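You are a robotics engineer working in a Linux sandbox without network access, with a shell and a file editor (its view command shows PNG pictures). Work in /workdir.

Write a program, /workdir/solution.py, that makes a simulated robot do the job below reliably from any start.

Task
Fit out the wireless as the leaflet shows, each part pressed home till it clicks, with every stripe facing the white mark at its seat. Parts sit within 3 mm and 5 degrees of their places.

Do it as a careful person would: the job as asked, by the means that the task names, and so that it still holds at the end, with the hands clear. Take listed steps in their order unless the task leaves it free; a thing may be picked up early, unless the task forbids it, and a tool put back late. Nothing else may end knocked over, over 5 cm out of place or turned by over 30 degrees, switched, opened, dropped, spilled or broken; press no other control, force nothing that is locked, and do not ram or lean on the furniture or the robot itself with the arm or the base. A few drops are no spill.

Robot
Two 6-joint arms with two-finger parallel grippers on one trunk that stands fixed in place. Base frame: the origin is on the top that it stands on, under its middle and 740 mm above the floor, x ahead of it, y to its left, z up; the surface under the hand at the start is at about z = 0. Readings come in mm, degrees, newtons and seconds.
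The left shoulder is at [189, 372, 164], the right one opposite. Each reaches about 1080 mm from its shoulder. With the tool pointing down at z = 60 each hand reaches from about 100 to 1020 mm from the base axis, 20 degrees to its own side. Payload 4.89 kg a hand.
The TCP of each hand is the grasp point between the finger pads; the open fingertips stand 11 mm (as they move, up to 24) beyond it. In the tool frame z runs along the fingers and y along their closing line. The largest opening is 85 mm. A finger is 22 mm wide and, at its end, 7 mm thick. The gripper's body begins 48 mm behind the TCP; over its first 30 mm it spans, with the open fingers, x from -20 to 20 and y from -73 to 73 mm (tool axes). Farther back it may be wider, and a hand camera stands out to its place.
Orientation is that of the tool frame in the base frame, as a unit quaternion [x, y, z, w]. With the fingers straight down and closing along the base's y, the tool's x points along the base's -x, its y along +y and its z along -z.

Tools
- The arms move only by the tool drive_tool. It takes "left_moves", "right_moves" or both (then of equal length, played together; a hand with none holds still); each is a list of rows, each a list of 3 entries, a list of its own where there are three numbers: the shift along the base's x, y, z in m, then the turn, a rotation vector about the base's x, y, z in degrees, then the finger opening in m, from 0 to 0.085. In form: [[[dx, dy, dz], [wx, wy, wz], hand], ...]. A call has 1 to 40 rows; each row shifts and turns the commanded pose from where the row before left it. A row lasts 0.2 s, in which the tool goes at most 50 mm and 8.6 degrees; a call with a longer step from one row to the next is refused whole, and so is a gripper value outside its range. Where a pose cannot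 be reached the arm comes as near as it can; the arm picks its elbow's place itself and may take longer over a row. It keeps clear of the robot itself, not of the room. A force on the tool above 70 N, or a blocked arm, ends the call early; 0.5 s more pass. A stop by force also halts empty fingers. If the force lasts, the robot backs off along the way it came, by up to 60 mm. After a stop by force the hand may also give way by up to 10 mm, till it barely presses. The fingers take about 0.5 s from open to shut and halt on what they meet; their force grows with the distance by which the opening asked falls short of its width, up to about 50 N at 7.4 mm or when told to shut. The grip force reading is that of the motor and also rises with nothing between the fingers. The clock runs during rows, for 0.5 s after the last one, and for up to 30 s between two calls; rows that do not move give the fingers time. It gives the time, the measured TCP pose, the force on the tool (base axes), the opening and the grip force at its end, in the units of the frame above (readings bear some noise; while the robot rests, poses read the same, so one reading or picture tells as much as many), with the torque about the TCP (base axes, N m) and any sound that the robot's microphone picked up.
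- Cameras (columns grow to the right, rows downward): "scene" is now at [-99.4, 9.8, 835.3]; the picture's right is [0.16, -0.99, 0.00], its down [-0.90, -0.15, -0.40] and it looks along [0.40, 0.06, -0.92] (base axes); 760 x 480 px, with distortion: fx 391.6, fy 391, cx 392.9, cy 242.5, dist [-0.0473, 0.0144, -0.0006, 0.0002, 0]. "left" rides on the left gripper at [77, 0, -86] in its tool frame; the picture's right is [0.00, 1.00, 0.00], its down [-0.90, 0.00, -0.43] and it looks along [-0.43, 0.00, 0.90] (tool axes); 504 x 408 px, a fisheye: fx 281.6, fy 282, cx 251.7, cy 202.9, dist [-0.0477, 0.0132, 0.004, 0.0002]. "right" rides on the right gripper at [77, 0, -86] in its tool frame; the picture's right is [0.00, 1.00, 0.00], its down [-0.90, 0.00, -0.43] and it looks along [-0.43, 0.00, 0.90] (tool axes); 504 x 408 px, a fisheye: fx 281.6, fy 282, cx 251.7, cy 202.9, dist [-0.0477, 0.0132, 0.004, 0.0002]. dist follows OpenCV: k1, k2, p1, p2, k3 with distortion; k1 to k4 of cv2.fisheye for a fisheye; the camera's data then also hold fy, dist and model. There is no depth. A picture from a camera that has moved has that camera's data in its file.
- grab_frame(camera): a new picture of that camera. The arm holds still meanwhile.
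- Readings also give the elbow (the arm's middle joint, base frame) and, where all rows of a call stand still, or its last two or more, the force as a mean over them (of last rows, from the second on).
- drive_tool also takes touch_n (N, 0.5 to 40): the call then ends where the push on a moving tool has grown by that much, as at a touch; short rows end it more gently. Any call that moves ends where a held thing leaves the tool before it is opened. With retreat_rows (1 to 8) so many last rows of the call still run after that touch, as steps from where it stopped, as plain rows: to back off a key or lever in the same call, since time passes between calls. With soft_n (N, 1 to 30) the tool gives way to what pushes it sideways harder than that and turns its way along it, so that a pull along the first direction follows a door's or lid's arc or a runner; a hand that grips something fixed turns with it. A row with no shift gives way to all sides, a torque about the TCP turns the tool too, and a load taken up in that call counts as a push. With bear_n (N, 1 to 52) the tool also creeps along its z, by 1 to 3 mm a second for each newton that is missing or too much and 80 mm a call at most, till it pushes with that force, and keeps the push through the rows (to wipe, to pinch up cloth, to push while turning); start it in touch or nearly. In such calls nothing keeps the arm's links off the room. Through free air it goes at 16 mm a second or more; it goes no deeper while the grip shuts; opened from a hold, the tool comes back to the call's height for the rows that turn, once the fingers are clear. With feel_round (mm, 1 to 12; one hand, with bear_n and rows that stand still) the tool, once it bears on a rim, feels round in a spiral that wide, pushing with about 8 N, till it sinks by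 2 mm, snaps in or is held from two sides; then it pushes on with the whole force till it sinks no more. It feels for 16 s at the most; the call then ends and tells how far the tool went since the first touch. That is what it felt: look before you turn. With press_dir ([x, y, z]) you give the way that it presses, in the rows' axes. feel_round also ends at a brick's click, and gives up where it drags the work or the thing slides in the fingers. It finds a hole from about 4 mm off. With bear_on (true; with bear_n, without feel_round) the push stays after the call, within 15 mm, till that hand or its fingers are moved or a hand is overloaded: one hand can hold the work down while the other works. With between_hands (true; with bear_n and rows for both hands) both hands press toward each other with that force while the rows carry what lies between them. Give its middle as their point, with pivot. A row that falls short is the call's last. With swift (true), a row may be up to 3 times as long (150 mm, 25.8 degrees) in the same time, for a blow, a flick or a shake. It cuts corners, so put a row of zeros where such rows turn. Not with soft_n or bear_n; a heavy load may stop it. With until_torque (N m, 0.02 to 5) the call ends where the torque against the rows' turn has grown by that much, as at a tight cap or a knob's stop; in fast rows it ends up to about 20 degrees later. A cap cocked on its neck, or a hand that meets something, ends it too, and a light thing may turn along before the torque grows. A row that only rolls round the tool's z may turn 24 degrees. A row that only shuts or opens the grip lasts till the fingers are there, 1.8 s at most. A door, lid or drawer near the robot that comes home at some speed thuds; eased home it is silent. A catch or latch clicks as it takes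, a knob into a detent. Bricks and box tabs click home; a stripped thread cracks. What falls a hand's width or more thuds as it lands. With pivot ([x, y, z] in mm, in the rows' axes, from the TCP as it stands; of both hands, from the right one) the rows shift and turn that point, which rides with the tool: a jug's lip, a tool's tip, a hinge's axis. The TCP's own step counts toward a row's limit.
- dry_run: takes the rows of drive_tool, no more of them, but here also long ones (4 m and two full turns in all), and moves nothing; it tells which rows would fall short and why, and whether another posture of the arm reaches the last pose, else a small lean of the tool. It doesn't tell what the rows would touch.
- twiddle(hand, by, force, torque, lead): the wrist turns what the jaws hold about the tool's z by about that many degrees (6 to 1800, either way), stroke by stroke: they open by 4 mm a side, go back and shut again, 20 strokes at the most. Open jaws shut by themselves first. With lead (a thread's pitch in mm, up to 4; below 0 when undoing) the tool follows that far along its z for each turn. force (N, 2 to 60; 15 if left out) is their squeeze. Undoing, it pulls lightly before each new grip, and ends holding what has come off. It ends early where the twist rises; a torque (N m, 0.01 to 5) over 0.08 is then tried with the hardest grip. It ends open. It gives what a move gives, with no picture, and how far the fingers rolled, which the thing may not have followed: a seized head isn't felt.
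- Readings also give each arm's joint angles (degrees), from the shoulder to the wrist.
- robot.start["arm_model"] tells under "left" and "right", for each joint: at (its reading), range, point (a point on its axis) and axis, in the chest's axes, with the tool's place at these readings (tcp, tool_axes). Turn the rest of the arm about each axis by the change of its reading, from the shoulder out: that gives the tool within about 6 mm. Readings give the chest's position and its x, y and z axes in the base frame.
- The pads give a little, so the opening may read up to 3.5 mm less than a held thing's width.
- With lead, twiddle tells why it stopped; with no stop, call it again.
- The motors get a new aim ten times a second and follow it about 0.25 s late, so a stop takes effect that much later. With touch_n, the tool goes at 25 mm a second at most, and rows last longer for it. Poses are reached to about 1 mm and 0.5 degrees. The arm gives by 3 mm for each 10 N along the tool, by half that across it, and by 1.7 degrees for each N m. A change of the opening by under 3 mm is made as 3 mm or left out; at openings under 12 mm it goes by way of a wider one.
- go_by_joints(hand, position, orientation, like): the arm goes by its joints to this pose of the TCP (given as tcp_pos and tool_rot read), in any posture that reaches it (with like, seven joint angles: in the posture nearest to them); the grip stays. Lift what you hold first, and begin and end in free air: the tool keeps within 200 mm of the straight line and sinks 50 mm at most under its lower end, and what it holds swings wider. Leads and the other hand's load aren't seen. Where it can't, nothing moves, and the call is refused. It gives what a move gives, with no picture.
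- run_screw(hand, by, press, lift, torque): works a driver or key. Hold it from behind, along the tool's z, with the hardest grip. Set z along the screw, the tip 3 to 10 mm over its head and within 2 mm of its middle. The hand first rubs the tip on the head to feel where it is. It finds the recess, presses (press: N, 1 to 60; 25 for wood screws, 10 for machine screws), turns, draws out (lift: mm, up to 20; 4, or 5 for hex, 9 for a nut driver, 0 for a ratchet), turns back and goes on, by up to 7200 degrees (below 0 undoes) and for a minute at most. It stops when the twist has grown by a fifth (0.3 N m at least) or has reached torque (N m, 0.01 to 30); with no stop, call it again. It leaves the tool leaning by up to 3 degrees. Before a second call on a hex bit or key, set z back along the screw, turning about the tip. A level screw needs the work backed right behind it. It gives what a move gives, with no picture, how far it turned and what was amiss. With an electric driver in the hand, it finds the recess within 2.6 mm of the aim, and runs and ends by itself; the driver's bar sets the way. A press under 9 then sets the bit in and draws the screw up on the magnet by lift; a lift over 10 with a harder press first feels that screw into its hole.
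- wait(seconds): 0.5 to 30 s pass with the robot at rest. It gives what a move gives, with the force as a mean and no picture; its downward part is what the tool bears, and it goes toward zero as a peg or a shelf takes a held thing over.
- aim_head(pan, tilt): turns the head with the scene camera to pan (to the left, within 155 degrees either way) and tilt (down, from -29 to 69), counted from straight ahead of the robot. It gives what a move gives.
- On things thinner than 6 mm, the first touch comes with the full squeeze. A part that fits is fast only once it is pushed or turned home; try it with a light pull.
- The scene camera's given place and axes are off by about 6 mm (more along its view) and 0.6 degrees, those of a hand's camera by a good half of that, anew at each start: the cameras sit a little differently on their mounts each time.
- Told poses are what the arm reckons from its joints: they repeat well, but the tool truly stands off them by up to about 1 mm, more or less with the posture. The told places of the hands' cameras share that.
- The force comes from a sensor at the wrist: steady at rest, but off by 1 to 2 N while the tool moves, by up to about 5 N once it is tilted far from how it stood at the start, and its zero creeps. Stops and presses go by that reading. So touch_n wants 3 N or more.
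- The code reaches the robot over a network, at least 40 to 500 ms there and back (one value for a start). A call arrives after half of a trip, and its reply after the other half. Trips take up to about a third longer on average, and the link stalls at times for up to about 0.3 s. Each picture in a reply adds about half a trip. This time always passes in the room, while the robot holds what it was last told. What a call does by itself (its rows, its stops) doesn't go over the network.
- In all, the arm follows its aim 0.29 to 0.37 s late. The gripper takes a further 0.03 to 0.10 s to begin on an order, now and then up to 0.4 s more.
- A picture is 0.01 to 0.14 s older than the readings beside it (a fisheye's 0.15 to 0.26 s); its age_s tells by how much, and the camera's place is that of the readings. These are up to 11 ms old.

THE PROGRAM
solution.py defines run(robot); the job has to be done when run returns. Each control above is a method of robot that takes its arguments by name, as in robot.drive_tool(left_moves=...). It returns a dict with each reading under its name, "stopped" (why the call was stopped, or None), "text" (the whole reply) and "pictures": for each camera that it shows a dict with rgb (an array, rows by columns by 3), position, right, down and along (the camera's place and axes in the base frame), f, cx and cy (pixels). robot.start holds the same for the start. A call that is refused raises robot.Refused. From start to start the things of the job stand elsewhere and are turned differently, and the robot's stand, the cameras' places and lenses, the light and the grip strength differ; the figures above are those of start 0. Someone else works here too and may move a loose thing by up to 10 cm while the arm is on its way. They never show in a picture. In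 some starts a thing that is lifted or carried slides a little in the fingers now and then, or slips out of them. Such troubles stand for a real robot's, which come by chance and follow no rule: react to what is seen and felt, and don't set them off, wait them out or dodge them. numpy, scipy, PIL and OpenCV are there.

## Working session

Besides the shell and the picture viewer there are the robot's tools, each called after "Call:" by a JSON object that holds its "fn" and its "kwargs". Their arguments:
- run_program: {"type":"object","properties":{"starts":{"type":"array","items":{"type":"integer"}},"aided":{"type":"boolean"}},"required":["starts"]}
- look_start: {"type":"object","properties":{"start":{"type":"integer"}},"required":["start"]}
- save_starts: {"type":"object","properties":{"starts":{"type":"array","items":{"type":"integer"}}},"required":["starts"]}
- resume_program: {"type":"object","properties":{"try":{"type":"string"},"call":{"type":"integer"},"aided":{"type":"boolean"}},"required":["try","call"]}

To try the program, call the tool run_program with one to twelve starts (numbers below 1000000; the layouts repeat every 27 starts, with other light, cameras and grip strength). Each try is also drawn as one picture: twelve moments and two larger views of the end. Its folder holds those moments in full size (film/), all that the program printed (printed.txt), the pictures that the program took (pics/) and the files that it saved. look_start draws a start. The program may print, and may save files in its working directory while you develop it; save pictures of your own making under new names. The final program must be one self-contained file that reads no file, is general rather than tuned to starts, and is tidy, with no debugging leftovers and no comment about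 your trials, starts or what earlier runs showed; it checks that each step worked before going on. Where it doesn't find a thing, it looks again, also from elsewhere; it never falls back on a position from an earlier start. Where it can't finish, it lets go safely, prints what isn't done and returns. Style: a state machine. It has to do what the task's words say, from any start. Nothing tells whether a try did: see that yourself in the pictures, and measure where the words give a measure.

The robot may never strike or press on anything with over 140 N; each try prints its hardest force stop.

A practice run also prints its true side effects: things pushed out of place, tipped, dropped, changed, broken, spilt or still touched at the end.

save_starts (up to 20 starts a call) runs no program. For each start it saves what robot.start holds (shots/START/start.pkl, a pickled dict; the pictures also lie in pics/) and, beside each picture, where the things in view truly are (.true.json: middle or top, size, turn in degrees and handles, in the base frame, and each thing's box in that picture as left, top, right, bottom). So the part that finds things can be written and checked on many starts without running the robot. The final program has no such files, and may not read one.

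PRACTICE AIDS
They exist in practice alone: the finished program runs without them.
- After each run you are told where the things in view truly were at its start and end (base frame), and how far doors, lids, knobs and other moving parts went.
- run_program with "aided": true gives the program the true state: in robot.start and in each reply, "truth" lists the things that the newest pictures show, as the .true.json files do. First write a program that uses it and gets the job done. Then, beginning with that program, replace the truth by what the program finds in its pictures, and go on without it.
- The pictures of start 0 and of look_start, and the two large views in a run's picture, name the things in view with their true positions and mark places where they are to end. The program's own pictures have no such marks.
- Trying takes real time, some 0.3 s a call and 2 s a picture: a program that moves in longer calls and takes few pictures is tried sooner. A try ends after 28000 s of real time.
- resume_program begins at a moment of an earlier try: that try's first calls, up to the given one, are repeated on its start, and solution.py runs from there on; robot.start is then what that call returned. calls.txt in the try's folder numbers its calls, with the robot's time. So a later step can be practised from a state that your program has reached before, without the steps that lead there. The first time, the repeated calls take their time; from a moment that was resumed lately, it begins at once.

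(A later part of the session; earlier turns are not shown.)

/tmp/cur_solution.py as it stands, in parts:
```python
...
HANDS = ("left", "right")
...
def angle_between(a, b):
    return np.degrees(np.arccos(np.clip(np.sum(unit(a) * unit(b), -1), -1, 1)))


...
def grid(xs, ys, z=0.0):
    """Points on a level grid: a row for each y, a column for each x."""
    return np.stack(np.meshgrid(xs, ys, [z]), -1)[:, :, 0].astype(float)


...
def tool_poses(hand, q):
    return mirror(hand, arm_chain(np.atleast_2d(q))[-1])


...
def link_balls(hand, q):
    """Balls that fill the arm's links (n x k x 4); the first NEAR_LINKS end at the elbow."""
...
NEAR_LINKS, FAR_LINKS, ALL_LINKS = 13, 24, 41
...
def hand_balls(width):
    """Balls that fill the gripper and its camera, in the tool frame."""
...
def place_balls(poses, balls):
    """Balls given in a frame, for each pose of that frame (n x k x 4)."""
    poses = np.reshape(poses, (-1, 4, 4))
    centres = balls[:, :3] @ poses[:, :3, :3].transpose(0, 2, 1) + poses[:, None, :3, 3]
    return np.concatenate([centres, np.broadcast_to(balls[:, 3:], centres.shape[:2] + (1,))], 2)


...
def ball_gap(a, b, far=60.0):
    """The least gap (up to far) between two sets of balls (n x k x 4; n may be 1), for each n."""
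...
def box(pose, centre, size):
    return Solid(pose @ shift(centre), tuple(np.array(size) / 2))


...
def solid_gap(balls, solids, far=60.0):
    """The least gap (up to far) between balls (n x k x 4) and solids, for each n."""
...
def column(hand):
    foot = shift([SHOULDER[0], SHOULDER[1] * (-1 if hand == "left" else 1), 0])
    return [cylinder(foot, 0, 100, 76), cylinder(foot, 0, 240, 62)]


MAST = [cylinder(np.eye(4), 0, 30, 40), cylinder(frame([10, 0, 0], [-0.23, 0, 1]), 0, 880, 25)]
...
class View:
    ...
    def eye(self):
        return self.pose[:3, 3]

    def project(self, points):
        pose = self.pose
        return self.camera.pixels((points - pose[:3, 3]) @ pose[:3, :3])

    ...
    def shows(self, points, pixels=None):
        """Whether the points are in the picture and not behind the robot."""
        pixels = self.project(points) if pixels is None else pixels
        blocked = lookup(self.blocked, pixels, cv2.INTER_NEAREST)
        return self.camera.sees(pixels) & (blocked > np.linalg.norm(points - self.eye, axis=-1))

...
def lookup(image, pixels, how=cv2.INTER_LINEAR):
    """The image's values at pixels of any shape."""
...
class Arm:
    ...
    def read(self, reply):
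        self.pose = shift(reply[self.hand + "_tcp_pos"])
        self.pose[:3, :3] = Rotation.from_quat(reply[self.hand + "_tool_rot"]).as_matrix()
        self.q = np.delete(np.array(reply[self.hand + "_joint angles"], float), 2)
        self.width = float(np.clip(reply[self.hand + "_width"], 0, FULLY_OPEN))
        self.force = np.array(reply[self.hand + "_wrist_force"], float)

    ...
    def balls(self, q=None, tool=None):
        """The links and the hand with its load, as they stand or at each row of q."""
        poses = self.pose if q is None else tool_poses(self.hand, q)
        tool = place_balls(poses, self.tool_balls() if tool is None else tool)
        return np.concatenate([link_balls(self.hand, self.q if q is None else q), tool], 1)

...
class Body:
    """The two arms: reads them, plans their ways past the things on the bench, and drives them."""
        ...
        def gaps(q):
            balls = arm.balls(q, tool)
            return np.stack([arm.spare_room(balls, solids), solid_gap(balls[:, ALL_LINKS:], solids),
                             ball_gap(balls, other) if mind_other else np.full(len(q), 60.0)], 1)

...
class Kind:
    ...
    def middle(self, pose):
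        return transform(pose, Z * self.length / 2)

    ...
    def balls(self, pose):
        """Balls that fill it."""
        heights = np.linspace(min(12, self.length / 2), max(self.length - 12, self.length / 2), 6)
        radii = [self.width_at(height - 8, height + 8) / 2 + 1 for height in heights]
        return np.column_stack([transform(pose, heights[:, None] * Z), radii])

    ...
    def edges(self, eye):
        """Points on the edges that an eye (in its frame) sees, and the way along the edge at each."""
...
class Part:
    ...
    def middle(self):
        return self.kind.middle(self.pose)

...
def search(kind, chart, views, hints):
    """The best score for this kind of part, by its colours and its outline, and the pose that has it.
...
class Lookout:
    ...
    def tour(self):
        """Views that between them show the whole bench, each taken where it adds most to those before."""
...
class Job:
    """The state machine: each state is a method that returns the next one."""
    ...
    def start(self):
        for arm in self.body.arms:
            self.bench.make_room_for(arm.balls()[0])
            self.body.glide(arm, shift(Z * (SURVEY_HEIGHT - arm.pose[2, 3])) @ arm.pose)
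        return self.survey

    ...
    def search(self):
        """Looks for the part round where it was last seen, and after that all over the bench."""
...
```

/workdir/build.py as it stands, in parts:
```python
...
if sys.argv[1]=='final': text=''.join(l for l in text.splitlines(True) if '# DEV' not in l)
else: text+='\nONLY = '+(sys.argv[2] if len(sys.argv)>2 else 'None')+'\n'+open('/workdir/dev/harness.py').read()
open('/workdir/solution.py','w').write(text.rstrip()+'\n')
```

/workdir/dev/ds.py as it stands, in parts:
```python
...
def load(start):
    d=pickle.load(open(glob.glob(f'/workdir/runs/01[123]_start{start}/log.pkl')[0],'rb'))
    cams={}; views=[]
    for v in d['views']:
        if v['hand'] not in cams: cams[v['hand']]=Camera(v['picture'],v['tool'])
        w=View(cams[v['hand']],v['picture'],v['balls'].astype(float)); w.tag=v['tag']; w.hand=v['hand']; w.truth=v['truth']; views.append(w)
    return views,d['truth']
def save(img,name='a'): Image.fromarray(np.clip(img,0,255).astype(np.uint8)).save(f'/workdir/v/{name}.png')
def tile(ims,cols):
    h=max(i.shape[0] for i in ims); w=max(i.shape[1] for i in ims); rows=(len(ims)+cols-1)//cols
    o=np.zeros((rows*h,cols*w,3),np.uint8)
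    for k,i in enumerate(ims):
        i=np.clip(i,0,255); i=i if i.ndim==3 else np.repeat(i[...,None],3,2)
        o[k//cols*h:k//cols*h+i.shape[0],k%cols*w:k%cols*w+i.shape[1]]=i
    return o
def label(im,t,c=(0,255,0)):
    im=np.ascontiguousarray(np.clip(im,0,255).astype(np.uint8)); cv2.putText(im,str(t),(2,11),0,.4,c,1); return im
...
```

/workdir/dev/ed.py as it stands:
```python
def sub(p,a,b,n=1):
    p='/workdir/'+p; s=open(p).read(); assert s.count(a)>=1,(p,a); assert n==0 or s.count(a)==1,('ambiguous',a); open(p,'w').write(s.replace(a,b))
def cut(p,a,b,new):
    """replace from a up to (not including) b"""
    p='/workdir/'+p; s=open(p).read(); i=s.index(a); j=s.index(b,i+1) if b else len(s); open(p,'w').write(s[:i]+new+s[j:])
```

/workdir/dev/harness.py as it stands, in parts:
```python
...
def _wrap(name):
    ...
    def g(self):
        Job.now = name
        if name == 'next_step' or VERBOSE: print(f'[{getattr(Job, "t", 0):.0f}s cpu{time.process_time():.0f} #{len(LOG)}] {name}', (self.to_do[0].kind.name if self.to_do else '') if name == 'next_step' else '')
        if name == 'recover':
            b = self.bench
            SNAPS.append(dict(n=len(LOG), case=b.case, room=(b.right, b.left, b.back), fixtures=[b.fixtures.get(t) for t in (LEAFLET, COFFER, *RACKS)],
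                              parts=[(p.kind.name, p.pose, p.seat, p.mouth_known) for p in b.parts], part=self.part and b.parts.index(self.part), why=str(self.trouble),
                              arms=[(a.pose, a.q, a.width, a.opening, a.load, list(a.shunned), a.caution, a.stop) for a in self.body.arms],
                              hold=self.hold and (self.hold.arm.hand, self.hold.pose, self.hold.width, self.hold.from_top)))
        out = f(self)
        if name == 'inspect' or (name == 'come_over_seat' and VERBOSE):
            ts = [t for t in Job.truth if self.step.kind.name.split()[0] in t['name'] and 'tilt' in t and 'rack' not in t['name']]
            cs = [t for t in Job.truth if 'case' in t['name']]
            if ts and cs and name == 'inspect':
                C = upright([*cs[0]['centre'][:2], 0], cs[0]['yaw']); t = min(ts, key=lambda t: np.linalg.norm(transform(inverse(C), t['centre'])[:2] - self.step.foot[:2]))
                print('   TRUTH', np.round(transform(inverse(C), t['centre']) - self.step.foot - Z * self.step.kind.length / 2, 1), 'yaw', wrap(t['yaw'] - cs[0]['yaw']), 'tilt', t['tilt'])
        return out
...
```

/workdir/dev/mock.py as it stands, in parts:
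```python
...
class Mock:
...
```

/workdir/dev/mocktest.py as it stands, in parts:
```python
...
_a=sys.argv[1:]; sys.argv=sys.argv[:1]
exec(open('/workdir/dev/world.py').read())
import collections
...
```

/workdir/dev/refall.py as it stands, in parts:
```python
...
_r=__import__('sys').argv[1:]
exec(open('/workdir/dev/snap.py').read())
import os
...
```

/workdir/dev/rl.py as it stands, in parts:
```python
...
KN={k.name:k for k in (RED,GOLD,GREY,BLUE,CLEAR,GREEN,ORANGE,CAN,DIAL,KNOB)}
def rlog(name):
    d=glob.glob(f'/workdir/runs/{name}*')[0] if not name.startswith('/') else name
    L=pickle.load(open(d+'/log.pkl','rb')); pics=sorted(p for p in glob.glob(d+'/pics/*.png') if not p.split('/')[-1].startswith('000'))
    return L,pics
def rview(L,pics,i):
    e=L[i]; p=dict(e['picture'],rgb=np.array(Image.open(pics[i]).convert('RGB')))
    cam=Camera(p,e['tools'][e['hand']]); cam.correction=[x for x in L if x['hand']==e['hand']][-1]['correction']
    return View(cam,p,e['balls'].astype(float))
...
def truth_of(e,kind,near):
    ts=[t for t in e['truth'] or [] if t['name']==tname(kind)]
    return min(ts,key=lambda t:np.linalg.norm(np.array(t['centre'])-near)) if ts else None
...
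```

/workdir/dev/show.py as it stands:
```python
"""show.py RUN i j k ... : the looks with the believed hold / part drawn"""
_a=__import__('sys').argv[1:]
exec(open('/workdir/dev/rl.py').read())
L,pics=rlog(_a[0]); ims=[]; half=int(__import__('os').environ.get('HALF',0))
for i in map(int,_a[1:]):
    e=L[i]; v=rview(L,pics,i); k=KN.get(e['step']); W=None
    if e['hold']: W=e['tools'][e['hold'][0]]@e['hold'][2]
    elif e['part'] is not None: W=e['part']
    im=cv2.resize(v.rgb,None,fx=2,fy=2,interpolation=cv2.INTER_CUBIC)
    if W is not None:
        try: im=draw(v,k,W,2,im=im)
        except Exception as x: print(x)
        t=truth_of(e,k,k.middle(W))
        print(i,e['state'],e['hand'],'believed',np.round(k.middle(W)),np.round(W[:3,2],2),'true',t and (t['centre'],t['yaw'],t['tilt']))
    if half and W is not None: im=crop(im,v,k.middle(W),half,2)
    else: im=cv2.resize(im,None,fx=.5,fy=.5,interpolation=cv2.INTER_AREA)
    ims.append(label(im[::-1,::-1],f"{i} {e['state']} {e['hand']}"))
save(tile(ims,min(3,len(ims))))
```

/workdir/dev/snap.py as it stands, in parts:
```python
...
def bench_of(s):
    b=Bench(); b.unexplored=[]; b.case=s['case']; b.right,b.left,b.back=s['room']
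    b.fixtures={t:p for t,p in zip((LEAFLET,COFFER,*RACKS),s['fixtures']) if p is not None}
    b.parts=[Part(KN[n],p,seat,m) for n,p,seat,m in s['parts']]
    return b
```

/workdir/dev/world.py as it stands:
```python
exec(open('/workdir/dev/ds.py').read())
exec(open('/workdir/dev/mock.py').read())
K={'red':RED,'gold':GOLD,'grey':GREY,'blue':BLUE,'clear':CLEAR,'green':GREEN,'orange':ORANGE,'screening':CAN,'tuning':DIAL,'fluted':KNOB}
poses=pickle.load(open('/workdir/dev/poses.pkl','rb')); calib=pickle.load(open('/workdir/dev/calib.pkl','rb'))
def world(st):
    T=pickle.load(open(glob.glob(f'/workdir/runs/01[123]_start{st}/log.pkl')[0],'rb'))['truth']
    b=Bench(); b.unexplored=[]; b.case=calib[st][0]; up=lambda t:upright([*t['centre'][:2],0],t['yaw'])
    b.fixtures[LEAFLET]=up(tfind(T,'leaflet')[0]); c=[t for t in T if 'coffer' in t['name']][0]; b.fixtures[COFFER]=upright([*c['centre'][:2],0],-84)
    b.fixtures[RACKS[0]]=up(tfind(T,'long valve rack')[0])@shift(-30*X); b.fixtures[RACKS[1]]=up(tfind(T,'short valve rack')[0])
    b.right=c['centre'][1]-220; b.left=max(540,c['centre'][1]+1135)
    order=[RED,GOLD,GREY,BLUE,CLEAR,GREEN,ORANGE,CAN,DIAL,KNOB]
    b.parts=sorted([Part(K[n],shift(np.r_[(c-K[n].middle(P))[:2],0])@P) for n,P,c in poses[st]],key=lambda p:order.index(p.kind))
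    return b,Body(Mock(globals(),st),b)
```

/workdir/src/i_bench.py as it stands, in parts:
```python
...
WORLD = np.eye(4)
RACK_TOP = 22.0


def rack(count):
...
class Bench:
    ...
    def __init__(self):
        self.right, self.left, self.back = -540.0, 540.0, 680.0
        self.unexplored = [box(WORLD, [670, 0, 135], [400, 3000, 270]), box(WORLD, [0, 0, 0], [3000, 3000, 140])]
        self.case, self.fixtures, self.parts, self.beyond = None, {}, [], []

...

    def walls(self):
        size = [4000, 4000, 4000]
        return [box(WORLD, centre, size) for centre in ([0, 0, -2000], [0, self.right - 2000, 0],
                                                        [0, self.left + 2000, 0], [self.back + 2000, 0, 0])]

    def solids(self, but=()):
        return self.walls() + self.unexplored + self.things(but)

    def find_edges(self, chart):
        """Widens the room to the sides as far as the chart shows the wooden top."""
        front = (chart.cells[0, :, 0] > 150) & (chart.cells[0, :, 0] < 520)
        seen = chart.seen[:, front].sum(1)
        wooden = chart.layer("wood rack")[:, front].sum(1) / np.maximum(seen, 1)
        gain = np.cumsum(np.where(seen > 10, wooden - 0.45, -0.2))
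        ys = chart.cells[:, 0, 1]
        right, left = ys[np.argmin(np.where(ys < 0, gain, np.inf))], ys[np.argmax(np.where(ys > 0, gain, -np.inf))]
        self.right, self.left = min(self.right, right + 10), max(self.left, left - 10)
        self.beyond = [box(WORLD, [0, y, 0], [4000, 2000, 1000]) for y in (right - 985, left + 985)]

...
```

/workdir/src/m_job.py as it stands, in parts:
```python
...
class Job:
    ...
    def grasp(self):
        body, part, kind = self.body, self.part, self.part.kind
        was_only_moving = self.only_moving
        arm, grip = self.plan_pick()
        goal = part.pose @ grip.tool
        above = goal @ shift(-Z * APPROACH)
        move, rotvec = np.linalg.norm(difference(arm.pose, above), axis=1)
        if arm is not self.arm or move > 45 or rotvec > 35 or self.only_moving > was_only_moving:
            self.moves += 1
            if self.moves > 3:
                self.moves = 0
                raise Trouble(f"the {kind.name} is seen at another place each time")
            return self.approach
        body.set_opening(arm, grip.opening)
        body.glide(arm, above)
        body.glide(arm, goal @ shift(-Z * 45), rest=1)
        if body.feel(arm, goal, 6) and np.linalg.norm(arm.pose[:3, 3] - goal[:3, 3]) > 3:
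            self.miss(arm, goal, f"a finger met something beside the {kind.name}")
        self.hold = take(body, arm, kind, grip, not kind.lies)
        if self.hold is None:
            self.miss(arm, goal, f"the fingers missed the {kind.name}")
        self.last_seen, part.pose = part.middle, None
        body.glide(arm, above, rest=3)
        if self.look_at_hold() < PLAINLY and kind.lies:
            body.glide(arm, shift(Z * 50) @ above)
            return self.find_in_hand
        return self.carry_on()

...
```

View /workdir/v/a.png

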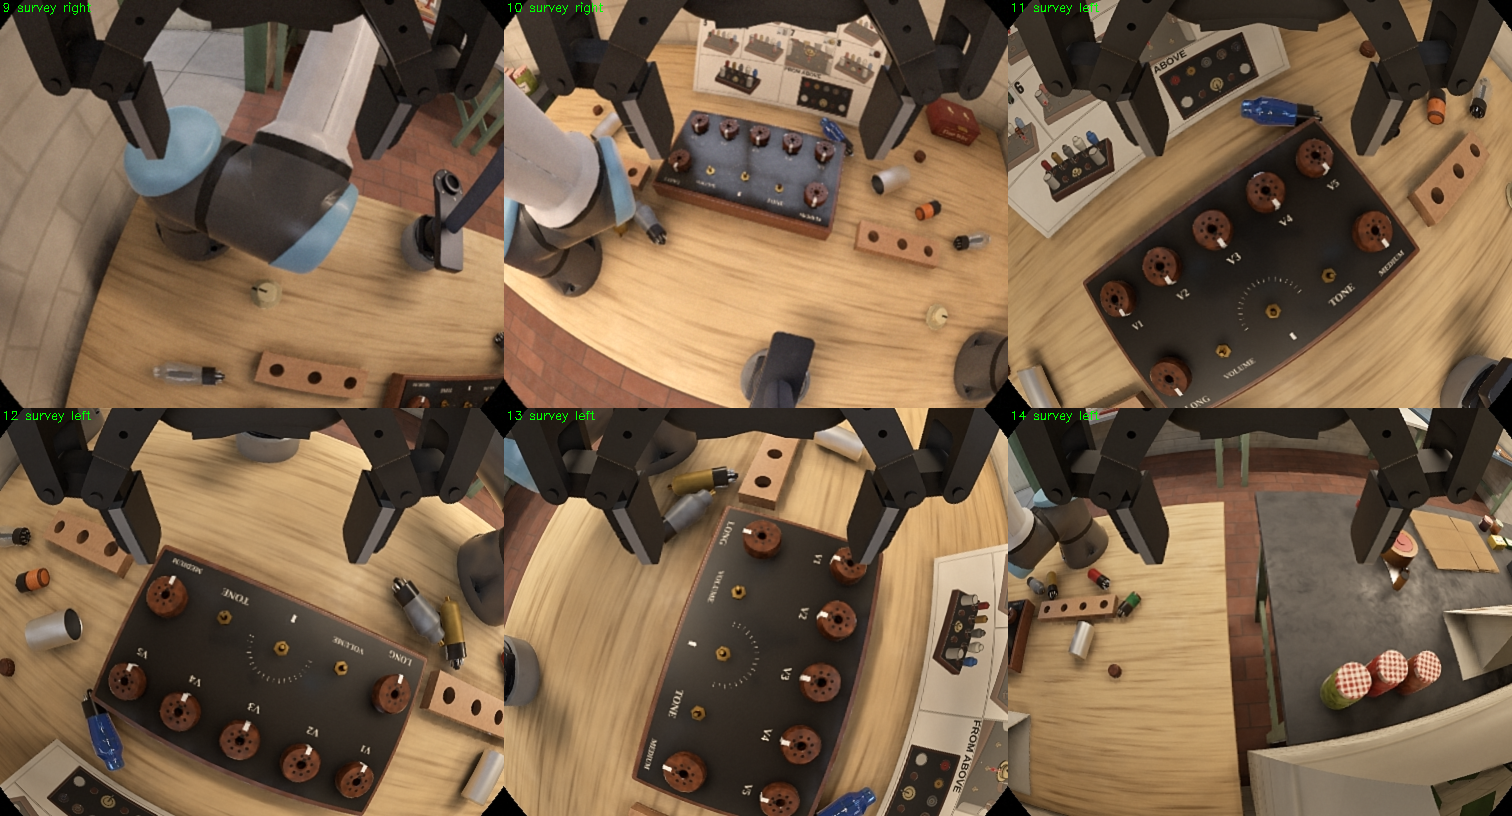

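```bash
cd /workdir && ls runs/027_start68/film | head -20; python3 - <<'E'
from PIL import Image
import glob
fs=sorted(glob.glob('/workdir/runs/027_start68/film/*'))
ims=[Image.open(fs[0]).convert('RGB'),Image.open('/workdir/runs/027_start68/pics/000_scene.png').convert('RGB'),Image.open('/workdir/runs/027_start68/pics/000_left.png').convert('RGB').rotate(180),Image.open(sorted(glob.glob('/workdir/runs/027_start68/pics/*'))[17]).convert('RGB').rotate(180)]
print([i.size for i in ims])
W=Image.new('RGB',(1520,960))
for i,im in enumerate(ims):
    im.thumbnail((760,480)); W.paste(im,((i%2)*760,(i//2)*480))
W.save('/workdir/v/a.png')
E
```

```text
00_0s.png
01_47s.png
02_106s.png
03_166s.png
04_261s.png
05_413s.png
06_571s.png
07_869s.png
08_1019s.png
09_1192s.png
10_1469s.png
11_1671s.png
[(640, 400), (760, 480), (504, 408), (504, 408)]
```

View /workdir/v/a.png

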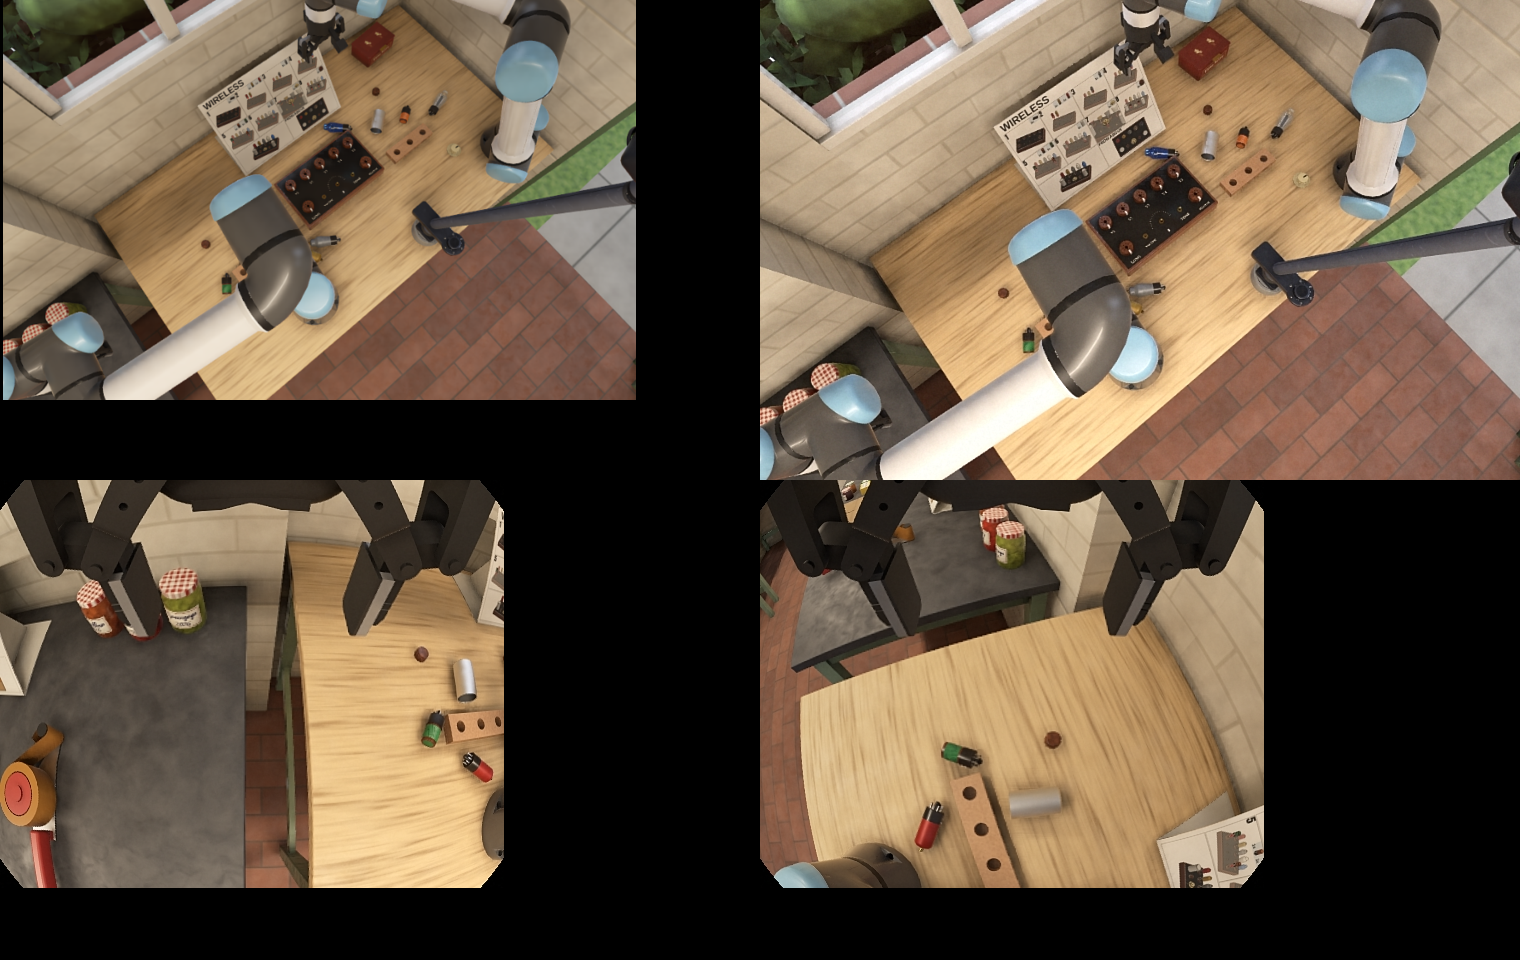

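```bash
cd /workdir && cat > /tmp/wall.py <<'E'
exec(open('/workdir/dev/rl.py').read())
ims=[]
for r in ('027_start68','027_start69','027_start70'):
    L,pics=rlog(r); n=[i for i,e in enumerate(L) if e['state']=='survey']
    vs=[rview(L,pics,i) for i in n]
    cells=grid(np.arange(-200,900,2.5),np.arange(200,1250,2.5),0); tot=np.zeros(cells.shape); w=np.zeros(cells.shape[:2])
    for v in vs:
        P=cells.reshape(-1,3); px=v.project(P); s=v.shows(P,px); d=np.linalg.norm(P-v.eye,axis=1); ww=s*(v.eye[2]/d)**12*(d<3*v.eye[2])
        tot+=(lookup(v.rgb,px)*ww[:,None]).reshape(cells.shape); w+=ww.reshape(w.shape)
    im=(tot/(w[...,None]+1e-20)).astype(np.uint8)
    for x in range(-200,900,100): im[:,int((x+200)/2.5)]=(0,255,0) if x%500==0 else (0,120,0)
    for y in range(200,1250,100): im[int((y-200)/2.5)]=(0,255,0) if y%500==0 else (0,120,0)
    ims.append(label(np.ascontiguousarray(im[::-1]),r))
save(tile(ims,3))
for st in range(27):
    s=pickle.load(open(f'/workdir/shots/{st}/start.pkl','rb'))
    T=json.load(open(f'/workdir/shots/{st}/pics/000_scene.true.json'))['things']
    print(st,np.round(s['left_tcp_pos']),np.round(s['right_tcp_pos']),[t['centre'][:2] for t in T if 'spares' in t['name']],end=' | ')
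E
python3 /tmp/wall.py
```

```text
Traceback (most recent call last):
  File "/tmp/wall.py", line 17, in <module>
    T=json.load(open(f'/workdir/shots/{st}/pics/000_scene.true.json'))['things']
      ^^^^
NameError: name 'json' is not defined. Did you forget to import 'json'?
```

View /workdir/v/a.png

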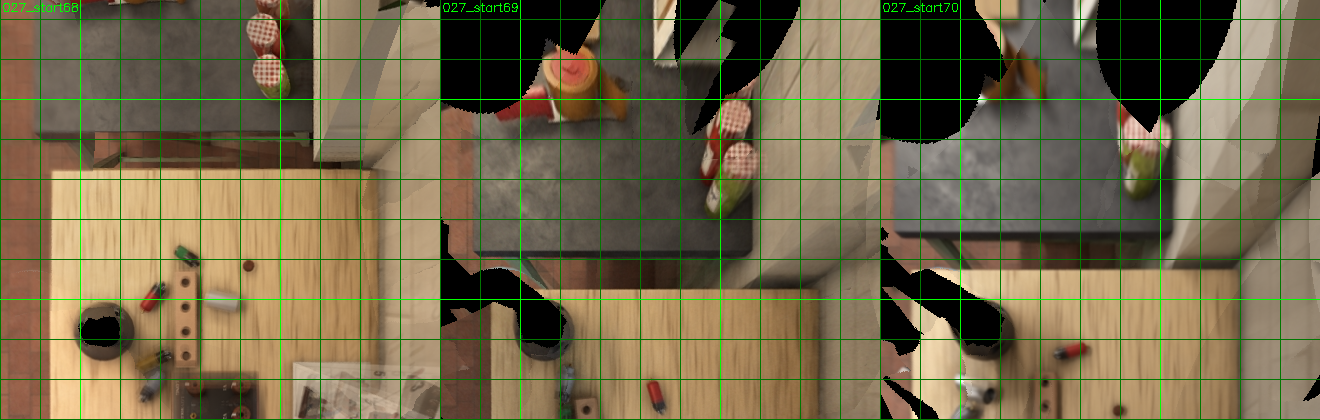

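```bash
cd /workdir && cat > /tmp/e1.py <<'E'
exec(open('/workdir/dev/ed.py').read())
sub('src/i_bench.py','''RACK_TOP = 22.0
''','''RACK_TOP = 22.0
BACK_BESIDE = 490.0  # how far ahead the arms may go beside the bench, where nothing is known of the room
''')
sub('src/i_bench.py','''        self.right, self.left, self.back = -540.0, 540.0, 680.0
''','''        self.right, self.left, self.back = -540.0, 540.0, 680.0
        self.edges = (self.right, self.left)
''')
cut('src/i_bench.py','    def walls(self):','    def solids(self, but','''    def walls(self):
        """The bench's top first, then the bounds of the room."""
        centres = [[0, 0, -2000], [0, self.right - 2000, 0], [0, self.left + 2000, 0], [self.back + 2000, 0, 0]]
        centres += [[BACK_BESIDE + 2000, edge + 2000 * np.sign(edge), 0] for edge in self.edges]
        return [box(WORLD, centre, [4000] * 3) for centre in centres]

''')
sub('src/i_bench.py','''        self.right, self.left = min(self.right, right + 10), max(self.left, left - 10)
''','''        self.edges = (min(self.edges[0], right + 10), max(self.edges[1], left - 10))
        self.right, self.left = min(self.right, self.edges[0]), max(self.left, self.edges[1])
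''')
sub('dev/world.py',"b.left=max(540,c['centre'][1]+1135)","b.left=max(540,c['centre'][1]+1135); b.edges=(min(b.right,-540),b.left)")
sub('dev/harness.py',"room=(b.right, b.left, b.back),","room=(b.right, b.left, b.back), edges=b.edges,")
sub('dev/snap.py',"b.right,b.left,b.back=s['room']","b.right,b.left,b.back=s['room']; b.edges=s.get('edges',(b.right,b.left))")
E
python3 /tmp/e1.py; cat dev/resurvey.py; cat > /tmp/st.py <<'E'
import pickle,numpy as np
for st in range(27):
    s=pickle.load(open(f'/workdir/shots/{st}/start.pkl','rb'))
    print(st,np.round(s['left_tcp_pos']),np.round(s['right_tcp_pos']),end=' | ')
E
python3 /tmp/st.py; grep -n "find_edges" -r dev | head
```

```text
"""resurvey.py RUN... : the survey again on the logged views, against the truth"""
_a=__import__('sys').argv[1:]
exec(open('/workdir/dev/rl.py').read())
def survey_of(d):
    L,pics=rlog(d); idx=[i for i,e in enumerate(L) if e['state']=='survey']; views=[rview(L,pics,i) for i in idx]
    T={}
    for i in idx:
        for t in L[i]['truth'] or []: T[(t['name'],round(t['centre'][0]/15),round(t['centre'][1]/15))]=t
    b=Bench(); b.case=L[idx[-1]+1]['case']; b.parts=[Part(s.kind) for s in STEPS]
    return b,views,list(T.values())
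if __name__=='__main__':
  for d in sorted(sum([glob.glob(f'/workdir/runs/{a}*') for a in _a],[])):
    b,views,T=survey_of(d); b.find_fixtures(views,FIXTURES); b.find_parts(views,WITHIN_REACH,b.parts); out=[]
    for r,n in zip(RACKS,('long valve rack','short valve rack')):
        t=[t for t in T if t['name']==n]
        if r not in b.fixtures: out.append(n+' MISSING'); continue
        s=r.solids(b.fixtures[r])[0].pose
        if t:
            e=np.linalg.norm(s[:2,3]-t[0]['centre'][:2])
            if e>8: out.append(f"{n} at {np.round(s[:2,3])} true {t[0]['centre']}")
    for p in b.parts:
        ts=[t for t in T if t['name']==tname(p.kind)]
        if p.pose is None: out.append(p.kind.name+' MISSING'); continue
        e=min([np.linalg.norm(p.middle[:2]-t['centre'][:2]) for t in ts],default=99)
        if e>10: out.append(f'{p.kind.name} {np.round(p.middle[:2])} off {e:.0f}')
    print(d[-11:],out,flush=True)
0 [333. 770. 304.] [474.  24. 292.] | 1 [575. 204. 281.] [ 623. -328.  358.] | 2 [468. 420. 316.] [475.  -0. 284.] | 3 [473. -44. 303.] [ 507. -606.  330.] | 4 [500. 633. 278.] [384.  56. 294.] | 5 [569. 454. 336.] [ 513. -282.  272.] | 6 [384. -60. 342.] [ 305. -758.  367.] | 7 [384. -56. 345.] [ 392. -473.  270.] | 8 [516. 308. 276.] [ 531. -180.  353.] | 9 [542. 146. 261.] [ 499. -255.  280.] | 10 [670. 403. 281.] [ 538. -160.  359.] | 11 [471. -59. 262.] [ 440. -453.  264.] | 12 [516. 220. 269.] [ 636. -229.  299.] | 13 [517. 217. 355.] [ 652. -300.  260.] | 14 [245. 916. 311.] [474.  19. 317.] | 15 [561. -16. 343.] [ 443. -425.  305.] | 16 [474.  16. 267.] [ 344. -742.  289.] | 17 [554.  91. 304.] [ 461. -319.  340.] | 18 [541. 149. 265.] [ 489. -275.  347.] | 19 [673. 303. 266.] [ 514. -298.  329.] | 20 [474. -39. 285.] [ 480. -568.  331.] | 21 [544. 135.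 315.] [ 599. -351.  296.] | 22 [500. 254. 335.] [ 532. -180.  300.] | 23 [607. 305. 267.] [ 529. -185.  342.] | 24 [625. 155. 284.] [ 588. -403.  289.] | 25 [643. 400. 306.] [ 538. -161.  268.] | 26 [475. -17. 265.] [ 371. -509.  328.] | 
```

```bash
cd /workdir && cat > /tmp/tour.py <<'E'
import sys; _a=sys.argv[1:]; sys.argv=sys.argv[:1]
exec(open('/workdir/dev/world.py').read())
BACK_BESIDE=float(_a[0])
out=[]
for st in range(27):
    T=pickle.load(open(glob.glob(f'/workdir/runs/01[123]_start{st}/log.pkl')[0],'rb'))['truth']; c=[t for t in T if 'coffer' in t['name']][0]['centre']
    jut=[box(WORLD,[c[0]-60+2000,c[1]+1170+2000,0],[4000]*3)]
    job=Job(Mock(globals(),st)); gaps=[]; noway=[]
    _g=Body.go_along
    def go(self,arm,way,last,rest,_g=_g): gaps.append(solid_gap(arm.balls(way),jut,200.).min()); return _g(self,arm,way,last,rest)
    Body.go_along=go
    _t=Body.travel
    def tr(self,*a,_t=_t,**k):
        try: return _t(self,*a,**k)
        except NoWay: noway.append(1); raise
    Body.travel=tr
    job.start(); views=job.lookout.tour(); Body.go_along=_g; Body.travel=_t
    P=np.array([t['centre'] for t in T if any(k in t['name'] for k in ('valve','coil','can','knob','dial')) and 'rack' not in t['name']])
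    best=np.min([np.where(v.shows(P),angle_between(v.eye-P,Z),99) for v in views],0)
    out.append(f'{st}:n{len(views)} gap{min(gaps):.0f} worst{best.max():.0f}'+' NOWAY'*len(noway))
print(' | '.join(out))
E
python3 /tmp/tour.py 490 > /tmp/t1.txt 2>&1 & python3 /tmp/tour.py 2000; wait; cat /tmp/t1.txt
```

```text
0:n12 gap200 worst29 | 1:n12 gap200 worst24 | 2:n11 gap200 worst31 | 3:n11 gap200 worst24 | 4:n11 gap167 worst26 | 5:n10 gap189 worst28 | 6:n12 gap200 worst33 | 7:n11 gap200 worst25 | 8:n11 gap200 worst26 | 9:n12 gap200 worst29 | 10:n13 gap193 worst15 | 11:n12 gap200 worst29 | 12:n13 gap200 worst26 | 13:n13 gap200 worst26 | 14:n12 gap147 worst32 | 15:n12 gap200 worst30 | 16:n11 gap200 worst27 | 17:n12 gap200 worst23 | 18:n12 gap200 worst25 | 19:n13 gap155 worst34 | 20:n11 gap200 worst19 | 21:n12 gap200 worst23 | 22:n11 gap200 worst22 | 23:n11 gap200 worst19 | 24:n12 gap200 worst19 | 25:n12 gap200 worst28 | 26:n12 gap200 worst27
0:n12 gap200 worst29 | 1:n12 gap200 worst24 | 2:n11 gap200 worst31 | 3:n11 gap200 worst24 | 4:n11 gap167 worst26 | 5:n10 gap189 worst28 | 6:n12 gap200 worst33 | 7:n11 gap200 worst25 | 8:n11 gap200 worst26 | 9:n12 gap200 worst29 | 10:n13 gap193 worst15 | 11:n12 gap200 worst29 | 12:n13 gap200 worst26 | 13:n13 gap200 worst26 | 14:n11 gap185 worst27 | 15:n12 gap200 worst30 | 16:n11 gap200 worst27 | 17:n12 gap200 worst23 | 18:n12 gap200 worst25 | 19:n13 gap155 worst34 | 20:n11 gap200 worst19 | 21:n12 gap200 worst23 | 22:n11 gap200 worst22 | 23:n11 gap200 worst19 | 24:n12 gap200 worst19 | 25:n12 gap200 worst28 | 26:n12 gap200 worst27
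```

```bash
cd /workdir && cat > /tmp/short.py <<'E'
exec(open('/workdir/dev/rl.py').read())
import re
for f in sorted(glob.glob('/workdir/runs/02[1-7]_*/trace.txt')):
    state=''
    for l in open(f):
        if l.startswith('['): state=l.split('] ')[1].split()[0]
        if 'SHORT' in l:
            hand=l.split()[1]; arrs=re.findall(r'\[([^\]]*)\]',l)[-4:]
            A=[np.array([float(x) for x in a.replace(',',' ').split()]) for a in arrs]
            q={h:np.delete(A[i],2) for i,h in enumerate(HANDS)}; oth=HANDS[hand=='left']
            why=re.search(r'would meet ([^;]*)',l); why=why[1] if why else l[60:140]
            links=link_balls(hand,q[hand]); tool=place_balls(tool_poses(hand,q[hand]),hand_balls(50.)); own=column(hand); balls=np.concatenate([links,tool],1)
            o=np.concatenate([link_balls(oth,q[oth]),place_balls(tool_poses(oth,q[oth]),hand_balls(50.))],1)
            vals=[ball_gap(tool, links[:, :NEAR_LINKS])-25,ball_gap(links[:, FAR_LINKS + 3:], links[:, :NEAR_LINKS - 3]) - 25,solid_gap(links[:, FAR_LINKS:], own) - 28, solid_gap(tool, own) - 21,solid_gap(tool, column(oth))-22,solid_gap(tool,MAST) - 22,solid_gap(links,column(oth)+MAST) - 22,ball_gap(balls,o)]
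            print(f.split('/')[-2],state,hand,why,np.round(q[hand]),np.round(A[2+(hand=='right')]),np.round(np.ravel(vals)),re.search(r'short by[^)]*',l) and re.search(r'short by[^)]*',l)[0][:40])
E
python3 /tmp/short.py; grep -h SHORT runs/027_start70/trace.txt | cut -c1-420
```

```text
021_start33 approach right the robot's body [ 69.  69.  14.  59.  89. -84.] [214. 356. 100.] [35. 35. 32. 39. 33. 38.  4. 60.] short by 4.0 mm and 1.0 degrees
021_start33 grasp right the robot's body [ 69.  69.  14.  59.  89. -84.] [214. 357. 100.] [35. 35. 32. 39. 33. 38.  4. 60.] short by 9.0 mm and 1.0 degrees
022_start42 approach left the robot's body [100.   5.  29.  34.  91.  27.] [-128.   88.  670.] [35. 35. 32. 39. 38. 10. 11. 60.] short by 6.0 mm and 1.0 degrees
022_start43 approach left the robot's body [100.   5.  29.  35.  90.  29.] [-136.   91.  671.] [35. 35. 32. 39. 38.  7.  9. 60.] short by 6.0 mm and 1.0 degrees
024_start17 grasp left the robot's body [ 70.  65.  39. 112.  82. 138.] [ 215. -483.   33.] [35. 35. 32. 39. -5. 38. -1. 60.] short by 4.0 mm and 0.0 degrees
024_start5 approach right the robot's body [ 84.   3.  37.  43.  89. -98.] [-41. -25. 655.] [35. 35. 32. 39. 38. 31. 38. 60.] short by 23.0 mm and 1.0 degrees
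024_start5 grasp right the robot's body [ 93.  -4.  49.  43.  97. -71.] [-65. -90. 627.] [35. 35. 32. 39. 38. 20. 27. 60.] short by 9.0 mm and 3.0 degrees
025_start53 lay_down right the robot's body [ 68.  72.  18.  58. 123. 138.] [345. 300.  77.] [35. 35. 32. 39. 38. 38. 10. 60.] short by 5.0 mm and 0.0 degrees
025_start54 grasp left the other arm [ 75.  29. 105. 152.  73. 136.] [  34. -261.   68.] [35. 35. 32. 39. 26. 38. 38.  7.] short by 40.0 mm and 0.0 degrees
025_start54 search right the other arm [ 76.  34.  77. 105. 128. -30.] [244. 240. 175.] [35. 35. 32. 39. 38. 38. 38. 36.] short by 36.0 mm and 4.0 degrees
026_start60 grasp right the robot's body [ 69.  66.  24.  66.  89. -86.] [205. 351.  79.] [35. 35. 32. 39. 31. 38.  5. 60.] short by 20.0 mm and 0.0 degrees
026_start60 grasp left the robot's body [ 72.  46.  70. 115.  90. -38.] [ 174. -342.   48.] [35. 35. 32. 39. -2. 38.  4. 60.] short by 20.0 mm and 0.0 degrees
026_start65 pass_to_top right the other arm [ 78.  -6.  95.  96. 102. -17.] [ 77.  61. 374.] [35. 35. 32. 39. 38. 38. 35. 35.] short by 6.0 mm and 1.0 degrees
027_start69 approach left the robot's body [100.   5.  29.  34.  91.  27.] [-128.   89.  670.] [35. 35. 32. 39. 38. 10. 11. 60.] short by 8.0 mm and 1.0 degrees
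027_start69 pass_to_top left the robot's body [99.  5. 29. 33. 91. 29.] [-122.   91.  669.] [35. 35. 32. 39. 38.  9. 12. 60.] short by 11.0 mm and 5.0 degrees
027_start70 approach left the robot's body [98.  4. 30. 34. 90. 30.] [-121.   91.  670.] [35. 35. 32. 39. 38.  7. 17. 60.] short by 15.0 mm and 2.0 degrees
027_start71 grasp left the robot's body [ 70.  64.  39. 112.  82. 137.] [ 215. -482.   33.] [35. 35. 32. 39. -1. 38. -1. 60.] short by 4.0 mm and 0.0 degrees
   SHORT left hand out of reach, approached as far as the arm can: row 6 (row 6: the arm would meet the robot's body; short by 15.0 mm and 2.0 degrees) [98.  4.  0. 30. 34. 90. 30.] [  60.   35.    0.   87.  106.   56. -117.] [-121.3, 90.8, 670.2] [128.4, 249.8, 84.4]
```

```bash
cd /workdir && grep -n -A48 "next_step green" runs/027_start68/trace.txt | cut -c1-170 | grep -v TEXT; HALF=70 python3 dev/show.py 027_start68 86 87 88 89 90 91
```

```text
172:[844s cpu40 #84] next_step green coil
173-[844s cpu40 #84] approach 
174-[859s cpu41 #85] grasp 
175-  refit 0.83
176-[872s cpu41 #86] pass_to_top 
177-  refit 0.68
178-[902s cpu42 #88] measure 
179-  sight 0.77
180-  sight 0.72
181-  sight 0.54
182-  sight 0.76
183-stripes [[88.0, 0.04], [98.16, 0.55], [30.63, 0.88]] expected 60.0 seen 35.4 -0.04
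184-measure: the green coil's stripe was not made out
185-[920s cpu43 #92] recover 
186-[923s cpu43 #92] measure 
187-  sight 0.53
188-  sight 0.76
189-  sight 0.73
190-  sight 0.7
191-stripes [[76.98, 0.73], [98.28, 0.65], [87.48, 0.09]] expected 60.0 seen 47.0 -0.02
192-measure: the green coil's stripe was not made out
193-[941s cpu45 #96] recover 
194-[943s cpu45 #96] measure 
195-  sight 0.53
196-  sight 0.78
197-  sight 0.71
198-  sight 0.75
199-stripes [[77.37, 0.81], [99.02, 0.63], [87.5, 0.07]] expected 62.0 seen 47.0 -0.04
200-measure: the green coil's stripe was not made out
201-[961s cpu46 #100] recover 
202-[964s cpu46 #100] lay_down 
203-[964s cpu46 #100] pass_back 
204-  refit 0.66
205-[990s cpu47 #102] pass_to_top 
206-  refit 0.69
207-[1011s cpu47 #104] measure 
208-  sight 0.72
209-  sight 0.78
210-  sight 0.76
211-  sight 0.76
212-stripes [[80.98, 0.17], [138.34, 0.75], [92.21, 0.17]] expected 60.0 seen 66.1 1.25
213-[1032s cpu48 #108] come_over_seat 
214-[1042s cpu49 #109] lower 
215-touch at 3.3 [ 1.1 -1.2  2.3] 
216-[1055s cpu49 #110] align 
217-[1057s cpu49 #110] centre_key 
220-key 15.3 [ 0.  -0.6 -0.9]
86 pass_to_top left believed [325. 283. 203.] [ 0.46 -0.54  0.71] true ([325.0, 281.0, 202.0], 95.0, 41)
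87 pass_to_top right believed [325. 283. 203.] [ 0.46 -0.54  0.71] true ([325.0, 281.0, 202.0], 95.0, 41)
88 measure left believed [325. 281. 204.] [ 0.5 -0.5  0.7] true ([324.0, 281.0, 201.0], 59.0, 41)
89 measure left believed [325. 281. 204.] [ 0.5  -0.5   0.71] true ([322.0, 281.0, 202.0], -60.0, 47)
90 measure left believed [325. 281. 204.] [ 0.49 -0.51  0.71] true ([324.0, 283.0, 203.0], -167.0, 48)
91 measure left believed [323. 280. 204.] [ 0.49 -0.54  0.68] true ([323.0, 283.0, 203.0], -143.0, 49)
```

View /workdir/v/a.png

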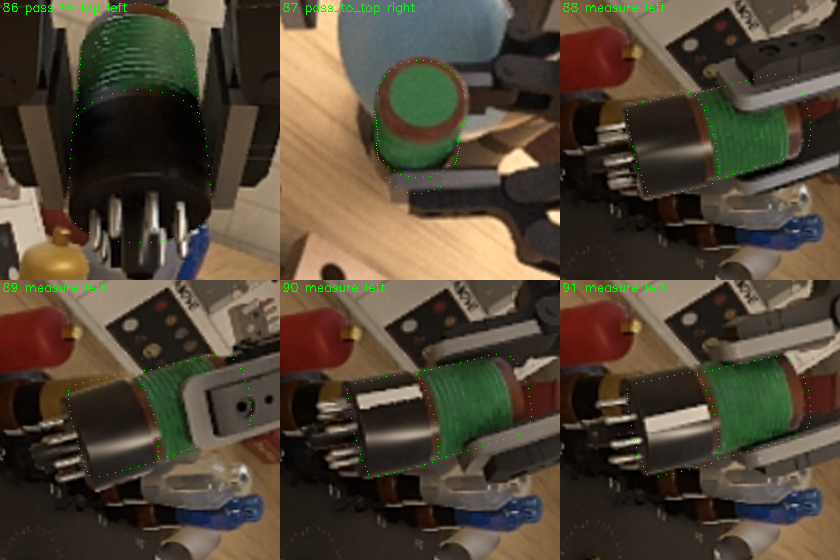

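```bash
cd /workdir && cat > /tmp/miss.py <<'E'
exec(open('/workdir/dev/rl.py').read())
import re
for f in sorted(glob.glob('/workdir/runs/02[1-7]_*/trace.txt')):
    n=0; L=None
    for l in open(f):
        m=re.match(r'\[.*#(\d+)\]',l)
        if m: n=int(m[1])
        if 'missed' in l or 'met something' in l:
            L=L or pickle.load(open(f.replace('trace.txt','log.pkl'),'rb')); e=L[n-1]; k=KN[e['step']]
            if e['part'] is None: continue
            a=truth_of(e,k,k.middle(e['part'])); b=next((truth_of(x,k,k.middle(e['part'])) for x in L[n:n+4] if truth_of(x,k,k.middle(e['part']))),None)
            print(f.split('/')[-2],n,l.strip()[7:],np.round(k.middle(e['part'])),a and a['centre'],'->',b and b['centre'], 'next belief',L[n]['part'] is not None and np.round(k.middle(L[n]['part'])))
E
python3 /tmp/miss.py; python3 - <<'E'
exec(open('/workdir/dev/rl.py').read())
for h,q in (('left',[100,5,29,34,91,27]),('left',[98,4,30,34,90,30]),('right',[84,3,37,43,89,-98]),('right',[93,-4,49,43,97,-71]),('right',[80,5,50,55,90,48]),('left',[80,-10,70,60,90,-90])):
    q=np.array(q,float); b=np.concatenate([link_balls(h,q),place_balls(tool_poses(h,q),hand_balls(50.))],1)[0]
    for c in ([-99,10,835],[-150,0,860],[-190,0,870]):
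        d=np.linalg.norm(b[:,:3]-c,axis=1)-b[:,3]; print(h,c,round(d.min()),np.round(b[d.argmin()]),end=' | ')
    print()
import pickle
print([np.round(pickle.load(open(f'/workdir/shots/{s}/start.pkl','rb'))['pictures']['scene']['position']).tolist() for s in range(0,27,2)])
E
```

```text
021_start32 138 the fingers missed the knob [ 94. 255.   9.] [93.0, 255.0, 9.0] -> [153.0, 207.0, 9.0] next belief [ 93. 254.   9.]
021_start34 23 the fingers missed the clear valve [ 537. -576.   18.] [536.0, -577.0, 19.0] -> [537.0, -586.0, 19.0] next belief [ 537. -576.   19.]
021_start34 24 the fingers missed the clear valve [ 537. -576.   19.] [537.0, -586.0, 19.0] -> [537.0, -593.0, 19.0] next belief [ 538. -585.   19.]
021_start34 25 the fingers missed the clear valve [ 538. -585.   19.] [537.0, -593.0, 19.0] -> [536.0, -600.0, 19.0] next belief [ 537. -592.   19.]
021_start34 26 the fingers missed the clear valve [ 537. -592.   19.] [536.0, -600.0, 19.0] -> [536.0, -606.0, 19.0] next belief [ 536. -599.   19.]
021_start34 27 the fingers missed the clear valve [ 536. -599.   19.] [536.0, -606.0, 19.0] -> [534.0, -614.0, 19.0] next belief [ 536. -606.   18.]
022_start41 126 a finger met something beside the knob [268. 357.   9.] [419.0, 583.0, 9.0] -> [419.0, 583.0, 9.0] next belief [265. 360.   9.]
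022_start41 127 a finger met something beside the knob [265. 360.   9.] [419.0, 583.0, 9.0] -> [419.0, 583.0, 9.0] next belief [265. 360.   9.]
022_start41 128 a finger met something beside the knob [265. 360.   9.] [419.0, 583.0, 9.0] -> [419.0, 583.0, 9.0] next belief [265. 360.   9.]
022_start41 129 a finger met something beside the knob [265. 360.   9.] [419.0, 583.0, 9.0] -> [419.0, 583.0, 9.0] next belief [265. 360.   9.]
022_start41 130 a finger met something beside the knob [265. 360.   9.] [419.0, 583.0, 9.0] -> [419.0, 583.0, 9.0] next belief [265. 360.   9.]
022_start41 131 a finger met something beside the knob [265. 360.   9.] [419.0, 583.0, 9.0] -> [419.0, 583.0, 9.0] next belief [265. 360.   9.]
022_start41 132 a finger met something beside the knob [265. 360.   9.] [419.0, 583.0, 9.0] -> [419.0, 583.0, 9.0] next belief [265. 360.   9.]
022_start41 133 a finger met something beside the knob [265. 360.   9.] [419.0, 583.0, 9.0] -> [419.0, 583.0, 9.0] next belief [265. 360.   9.]
022_start41 134 a finger met something beside the knob [265. 360.   9.] [419.0, 583.0, 9.0] -> [419.0, 583.0, 9.0] next belief [265. 360.   9.]
022_start41 135 a finger met something beside the knob [265. 360.   9.] [419.0, 583.0, 9.0] -> [419.0, 583.0, 9.0] next belief [265. 360.   9.]
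022_start41 136 a finger met something beside the knob [265. 360.   9.] [419.0, 583.0, 9.0] -> [419.0, 583.0, 9.0] next belief [265. 360.   9.]
022_start41 137 a finger met something beside the knob [265. 360.   9.] [419.0, 583.0, 9.0] -> [419.0, 583.0, 9.0] next belief [265. 361.   9.]
022_start41 138 a finger met something beside the knob [265. 361.   9.] [419.0, 583.0, 9.0] -> [419.0, 583.0, 9.0] next belief [265. 360.   9.]
022_start41 139 a finger met something beside the knob [265. 360.   9.] [419.0, 583.0, 9.0] -> [419.0, 583.0, 9.0] next belief [265. 361.   9.]
022_start41 140 a finger met something beside the knob [265. 361.   9.] [419.0, 583.0, 9.0] -> [419.0, 583.0, 9.0] next belief [265. 361.   9.]
left [-99, 10, 835] 43 [-120.   54.  799.   18.] | left [-150, 0, 860] 51 [-133.   92.  875.   44.] | left [-190, 0, 870] 65 [-133.   92.  875.   44.] | 
left [-99, 10, 835] 41 [-106.   56.  799.   18.] | left [-150, 0, 860] 55 [-121.   93.  844.   44.] | left [-190, 0, 870] 72 [-121.   93.  876.   44.] | 
right [-99, 10, 835] 32 [-35. -30. 826.  44.] | right [-150, 0, 860] 76 [-35. -32. 857.  44.] | right [-190, 0, 870] 115 [-35. -32. 857.  44.] | 
right [-99, 10, 835] 48 [-87. -81. 825.  44.] | right [-150, 0, 860] 55 [-91. -80. 856.  44.] | right [-190, 0, 870] 81 [-95. -79. 887.  44.] | 
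right [-99, 10, 835] 55 [-18. -43. 812.  45.] | right [-150, 0, 860] 102 [-18. -43. 812.  45.] | right [-190, 0, 870] 142 [-18. -43. 812.  45.] | 
left [-99, 10, 835] 55 [ -8.  37. 805.  44.] | left [-150, 0, 860] 112 [ -8.  37. 805.  44.] | left [-190, 0, 870] 152 [ -8.  37. 805.  44.] | 
[[-99.0, 10.0, 835.0], [-550.0, 1358.0, 1173.0], [52.0, 1084.0, 502.0], [-66.0, 733.0, 557.0], [-2.0, 50.0, 1164.0], [-76.0, 7.0, 1090.0], [-95.0, -0.0, 838.0], [-92.0, 7.0, 842.0], [-20.0, -167.0, 1233.0], [19.0, -132.0, 1185.0], [27.0, -253.0, 1140.0], [74.0, 114.0, 1147.0], [21.0, -214.0, 1117.0], [-35.0, 68.0, 1104.0]]Traceback (most recent call last):
  File "/tmp/miss.py", line 12, in <module>
    print(f.split('/')[-2],n,l.strip()[7:],np.round(k.middle(e['part'])),a and a['centre'],'->',b and b['centre'], 'next belief',L[n]['part'] is not None and np.round(k.middle(L[n]['part'])))
                                                                                                                                 ~^^^
IndexError: list index out of range
```

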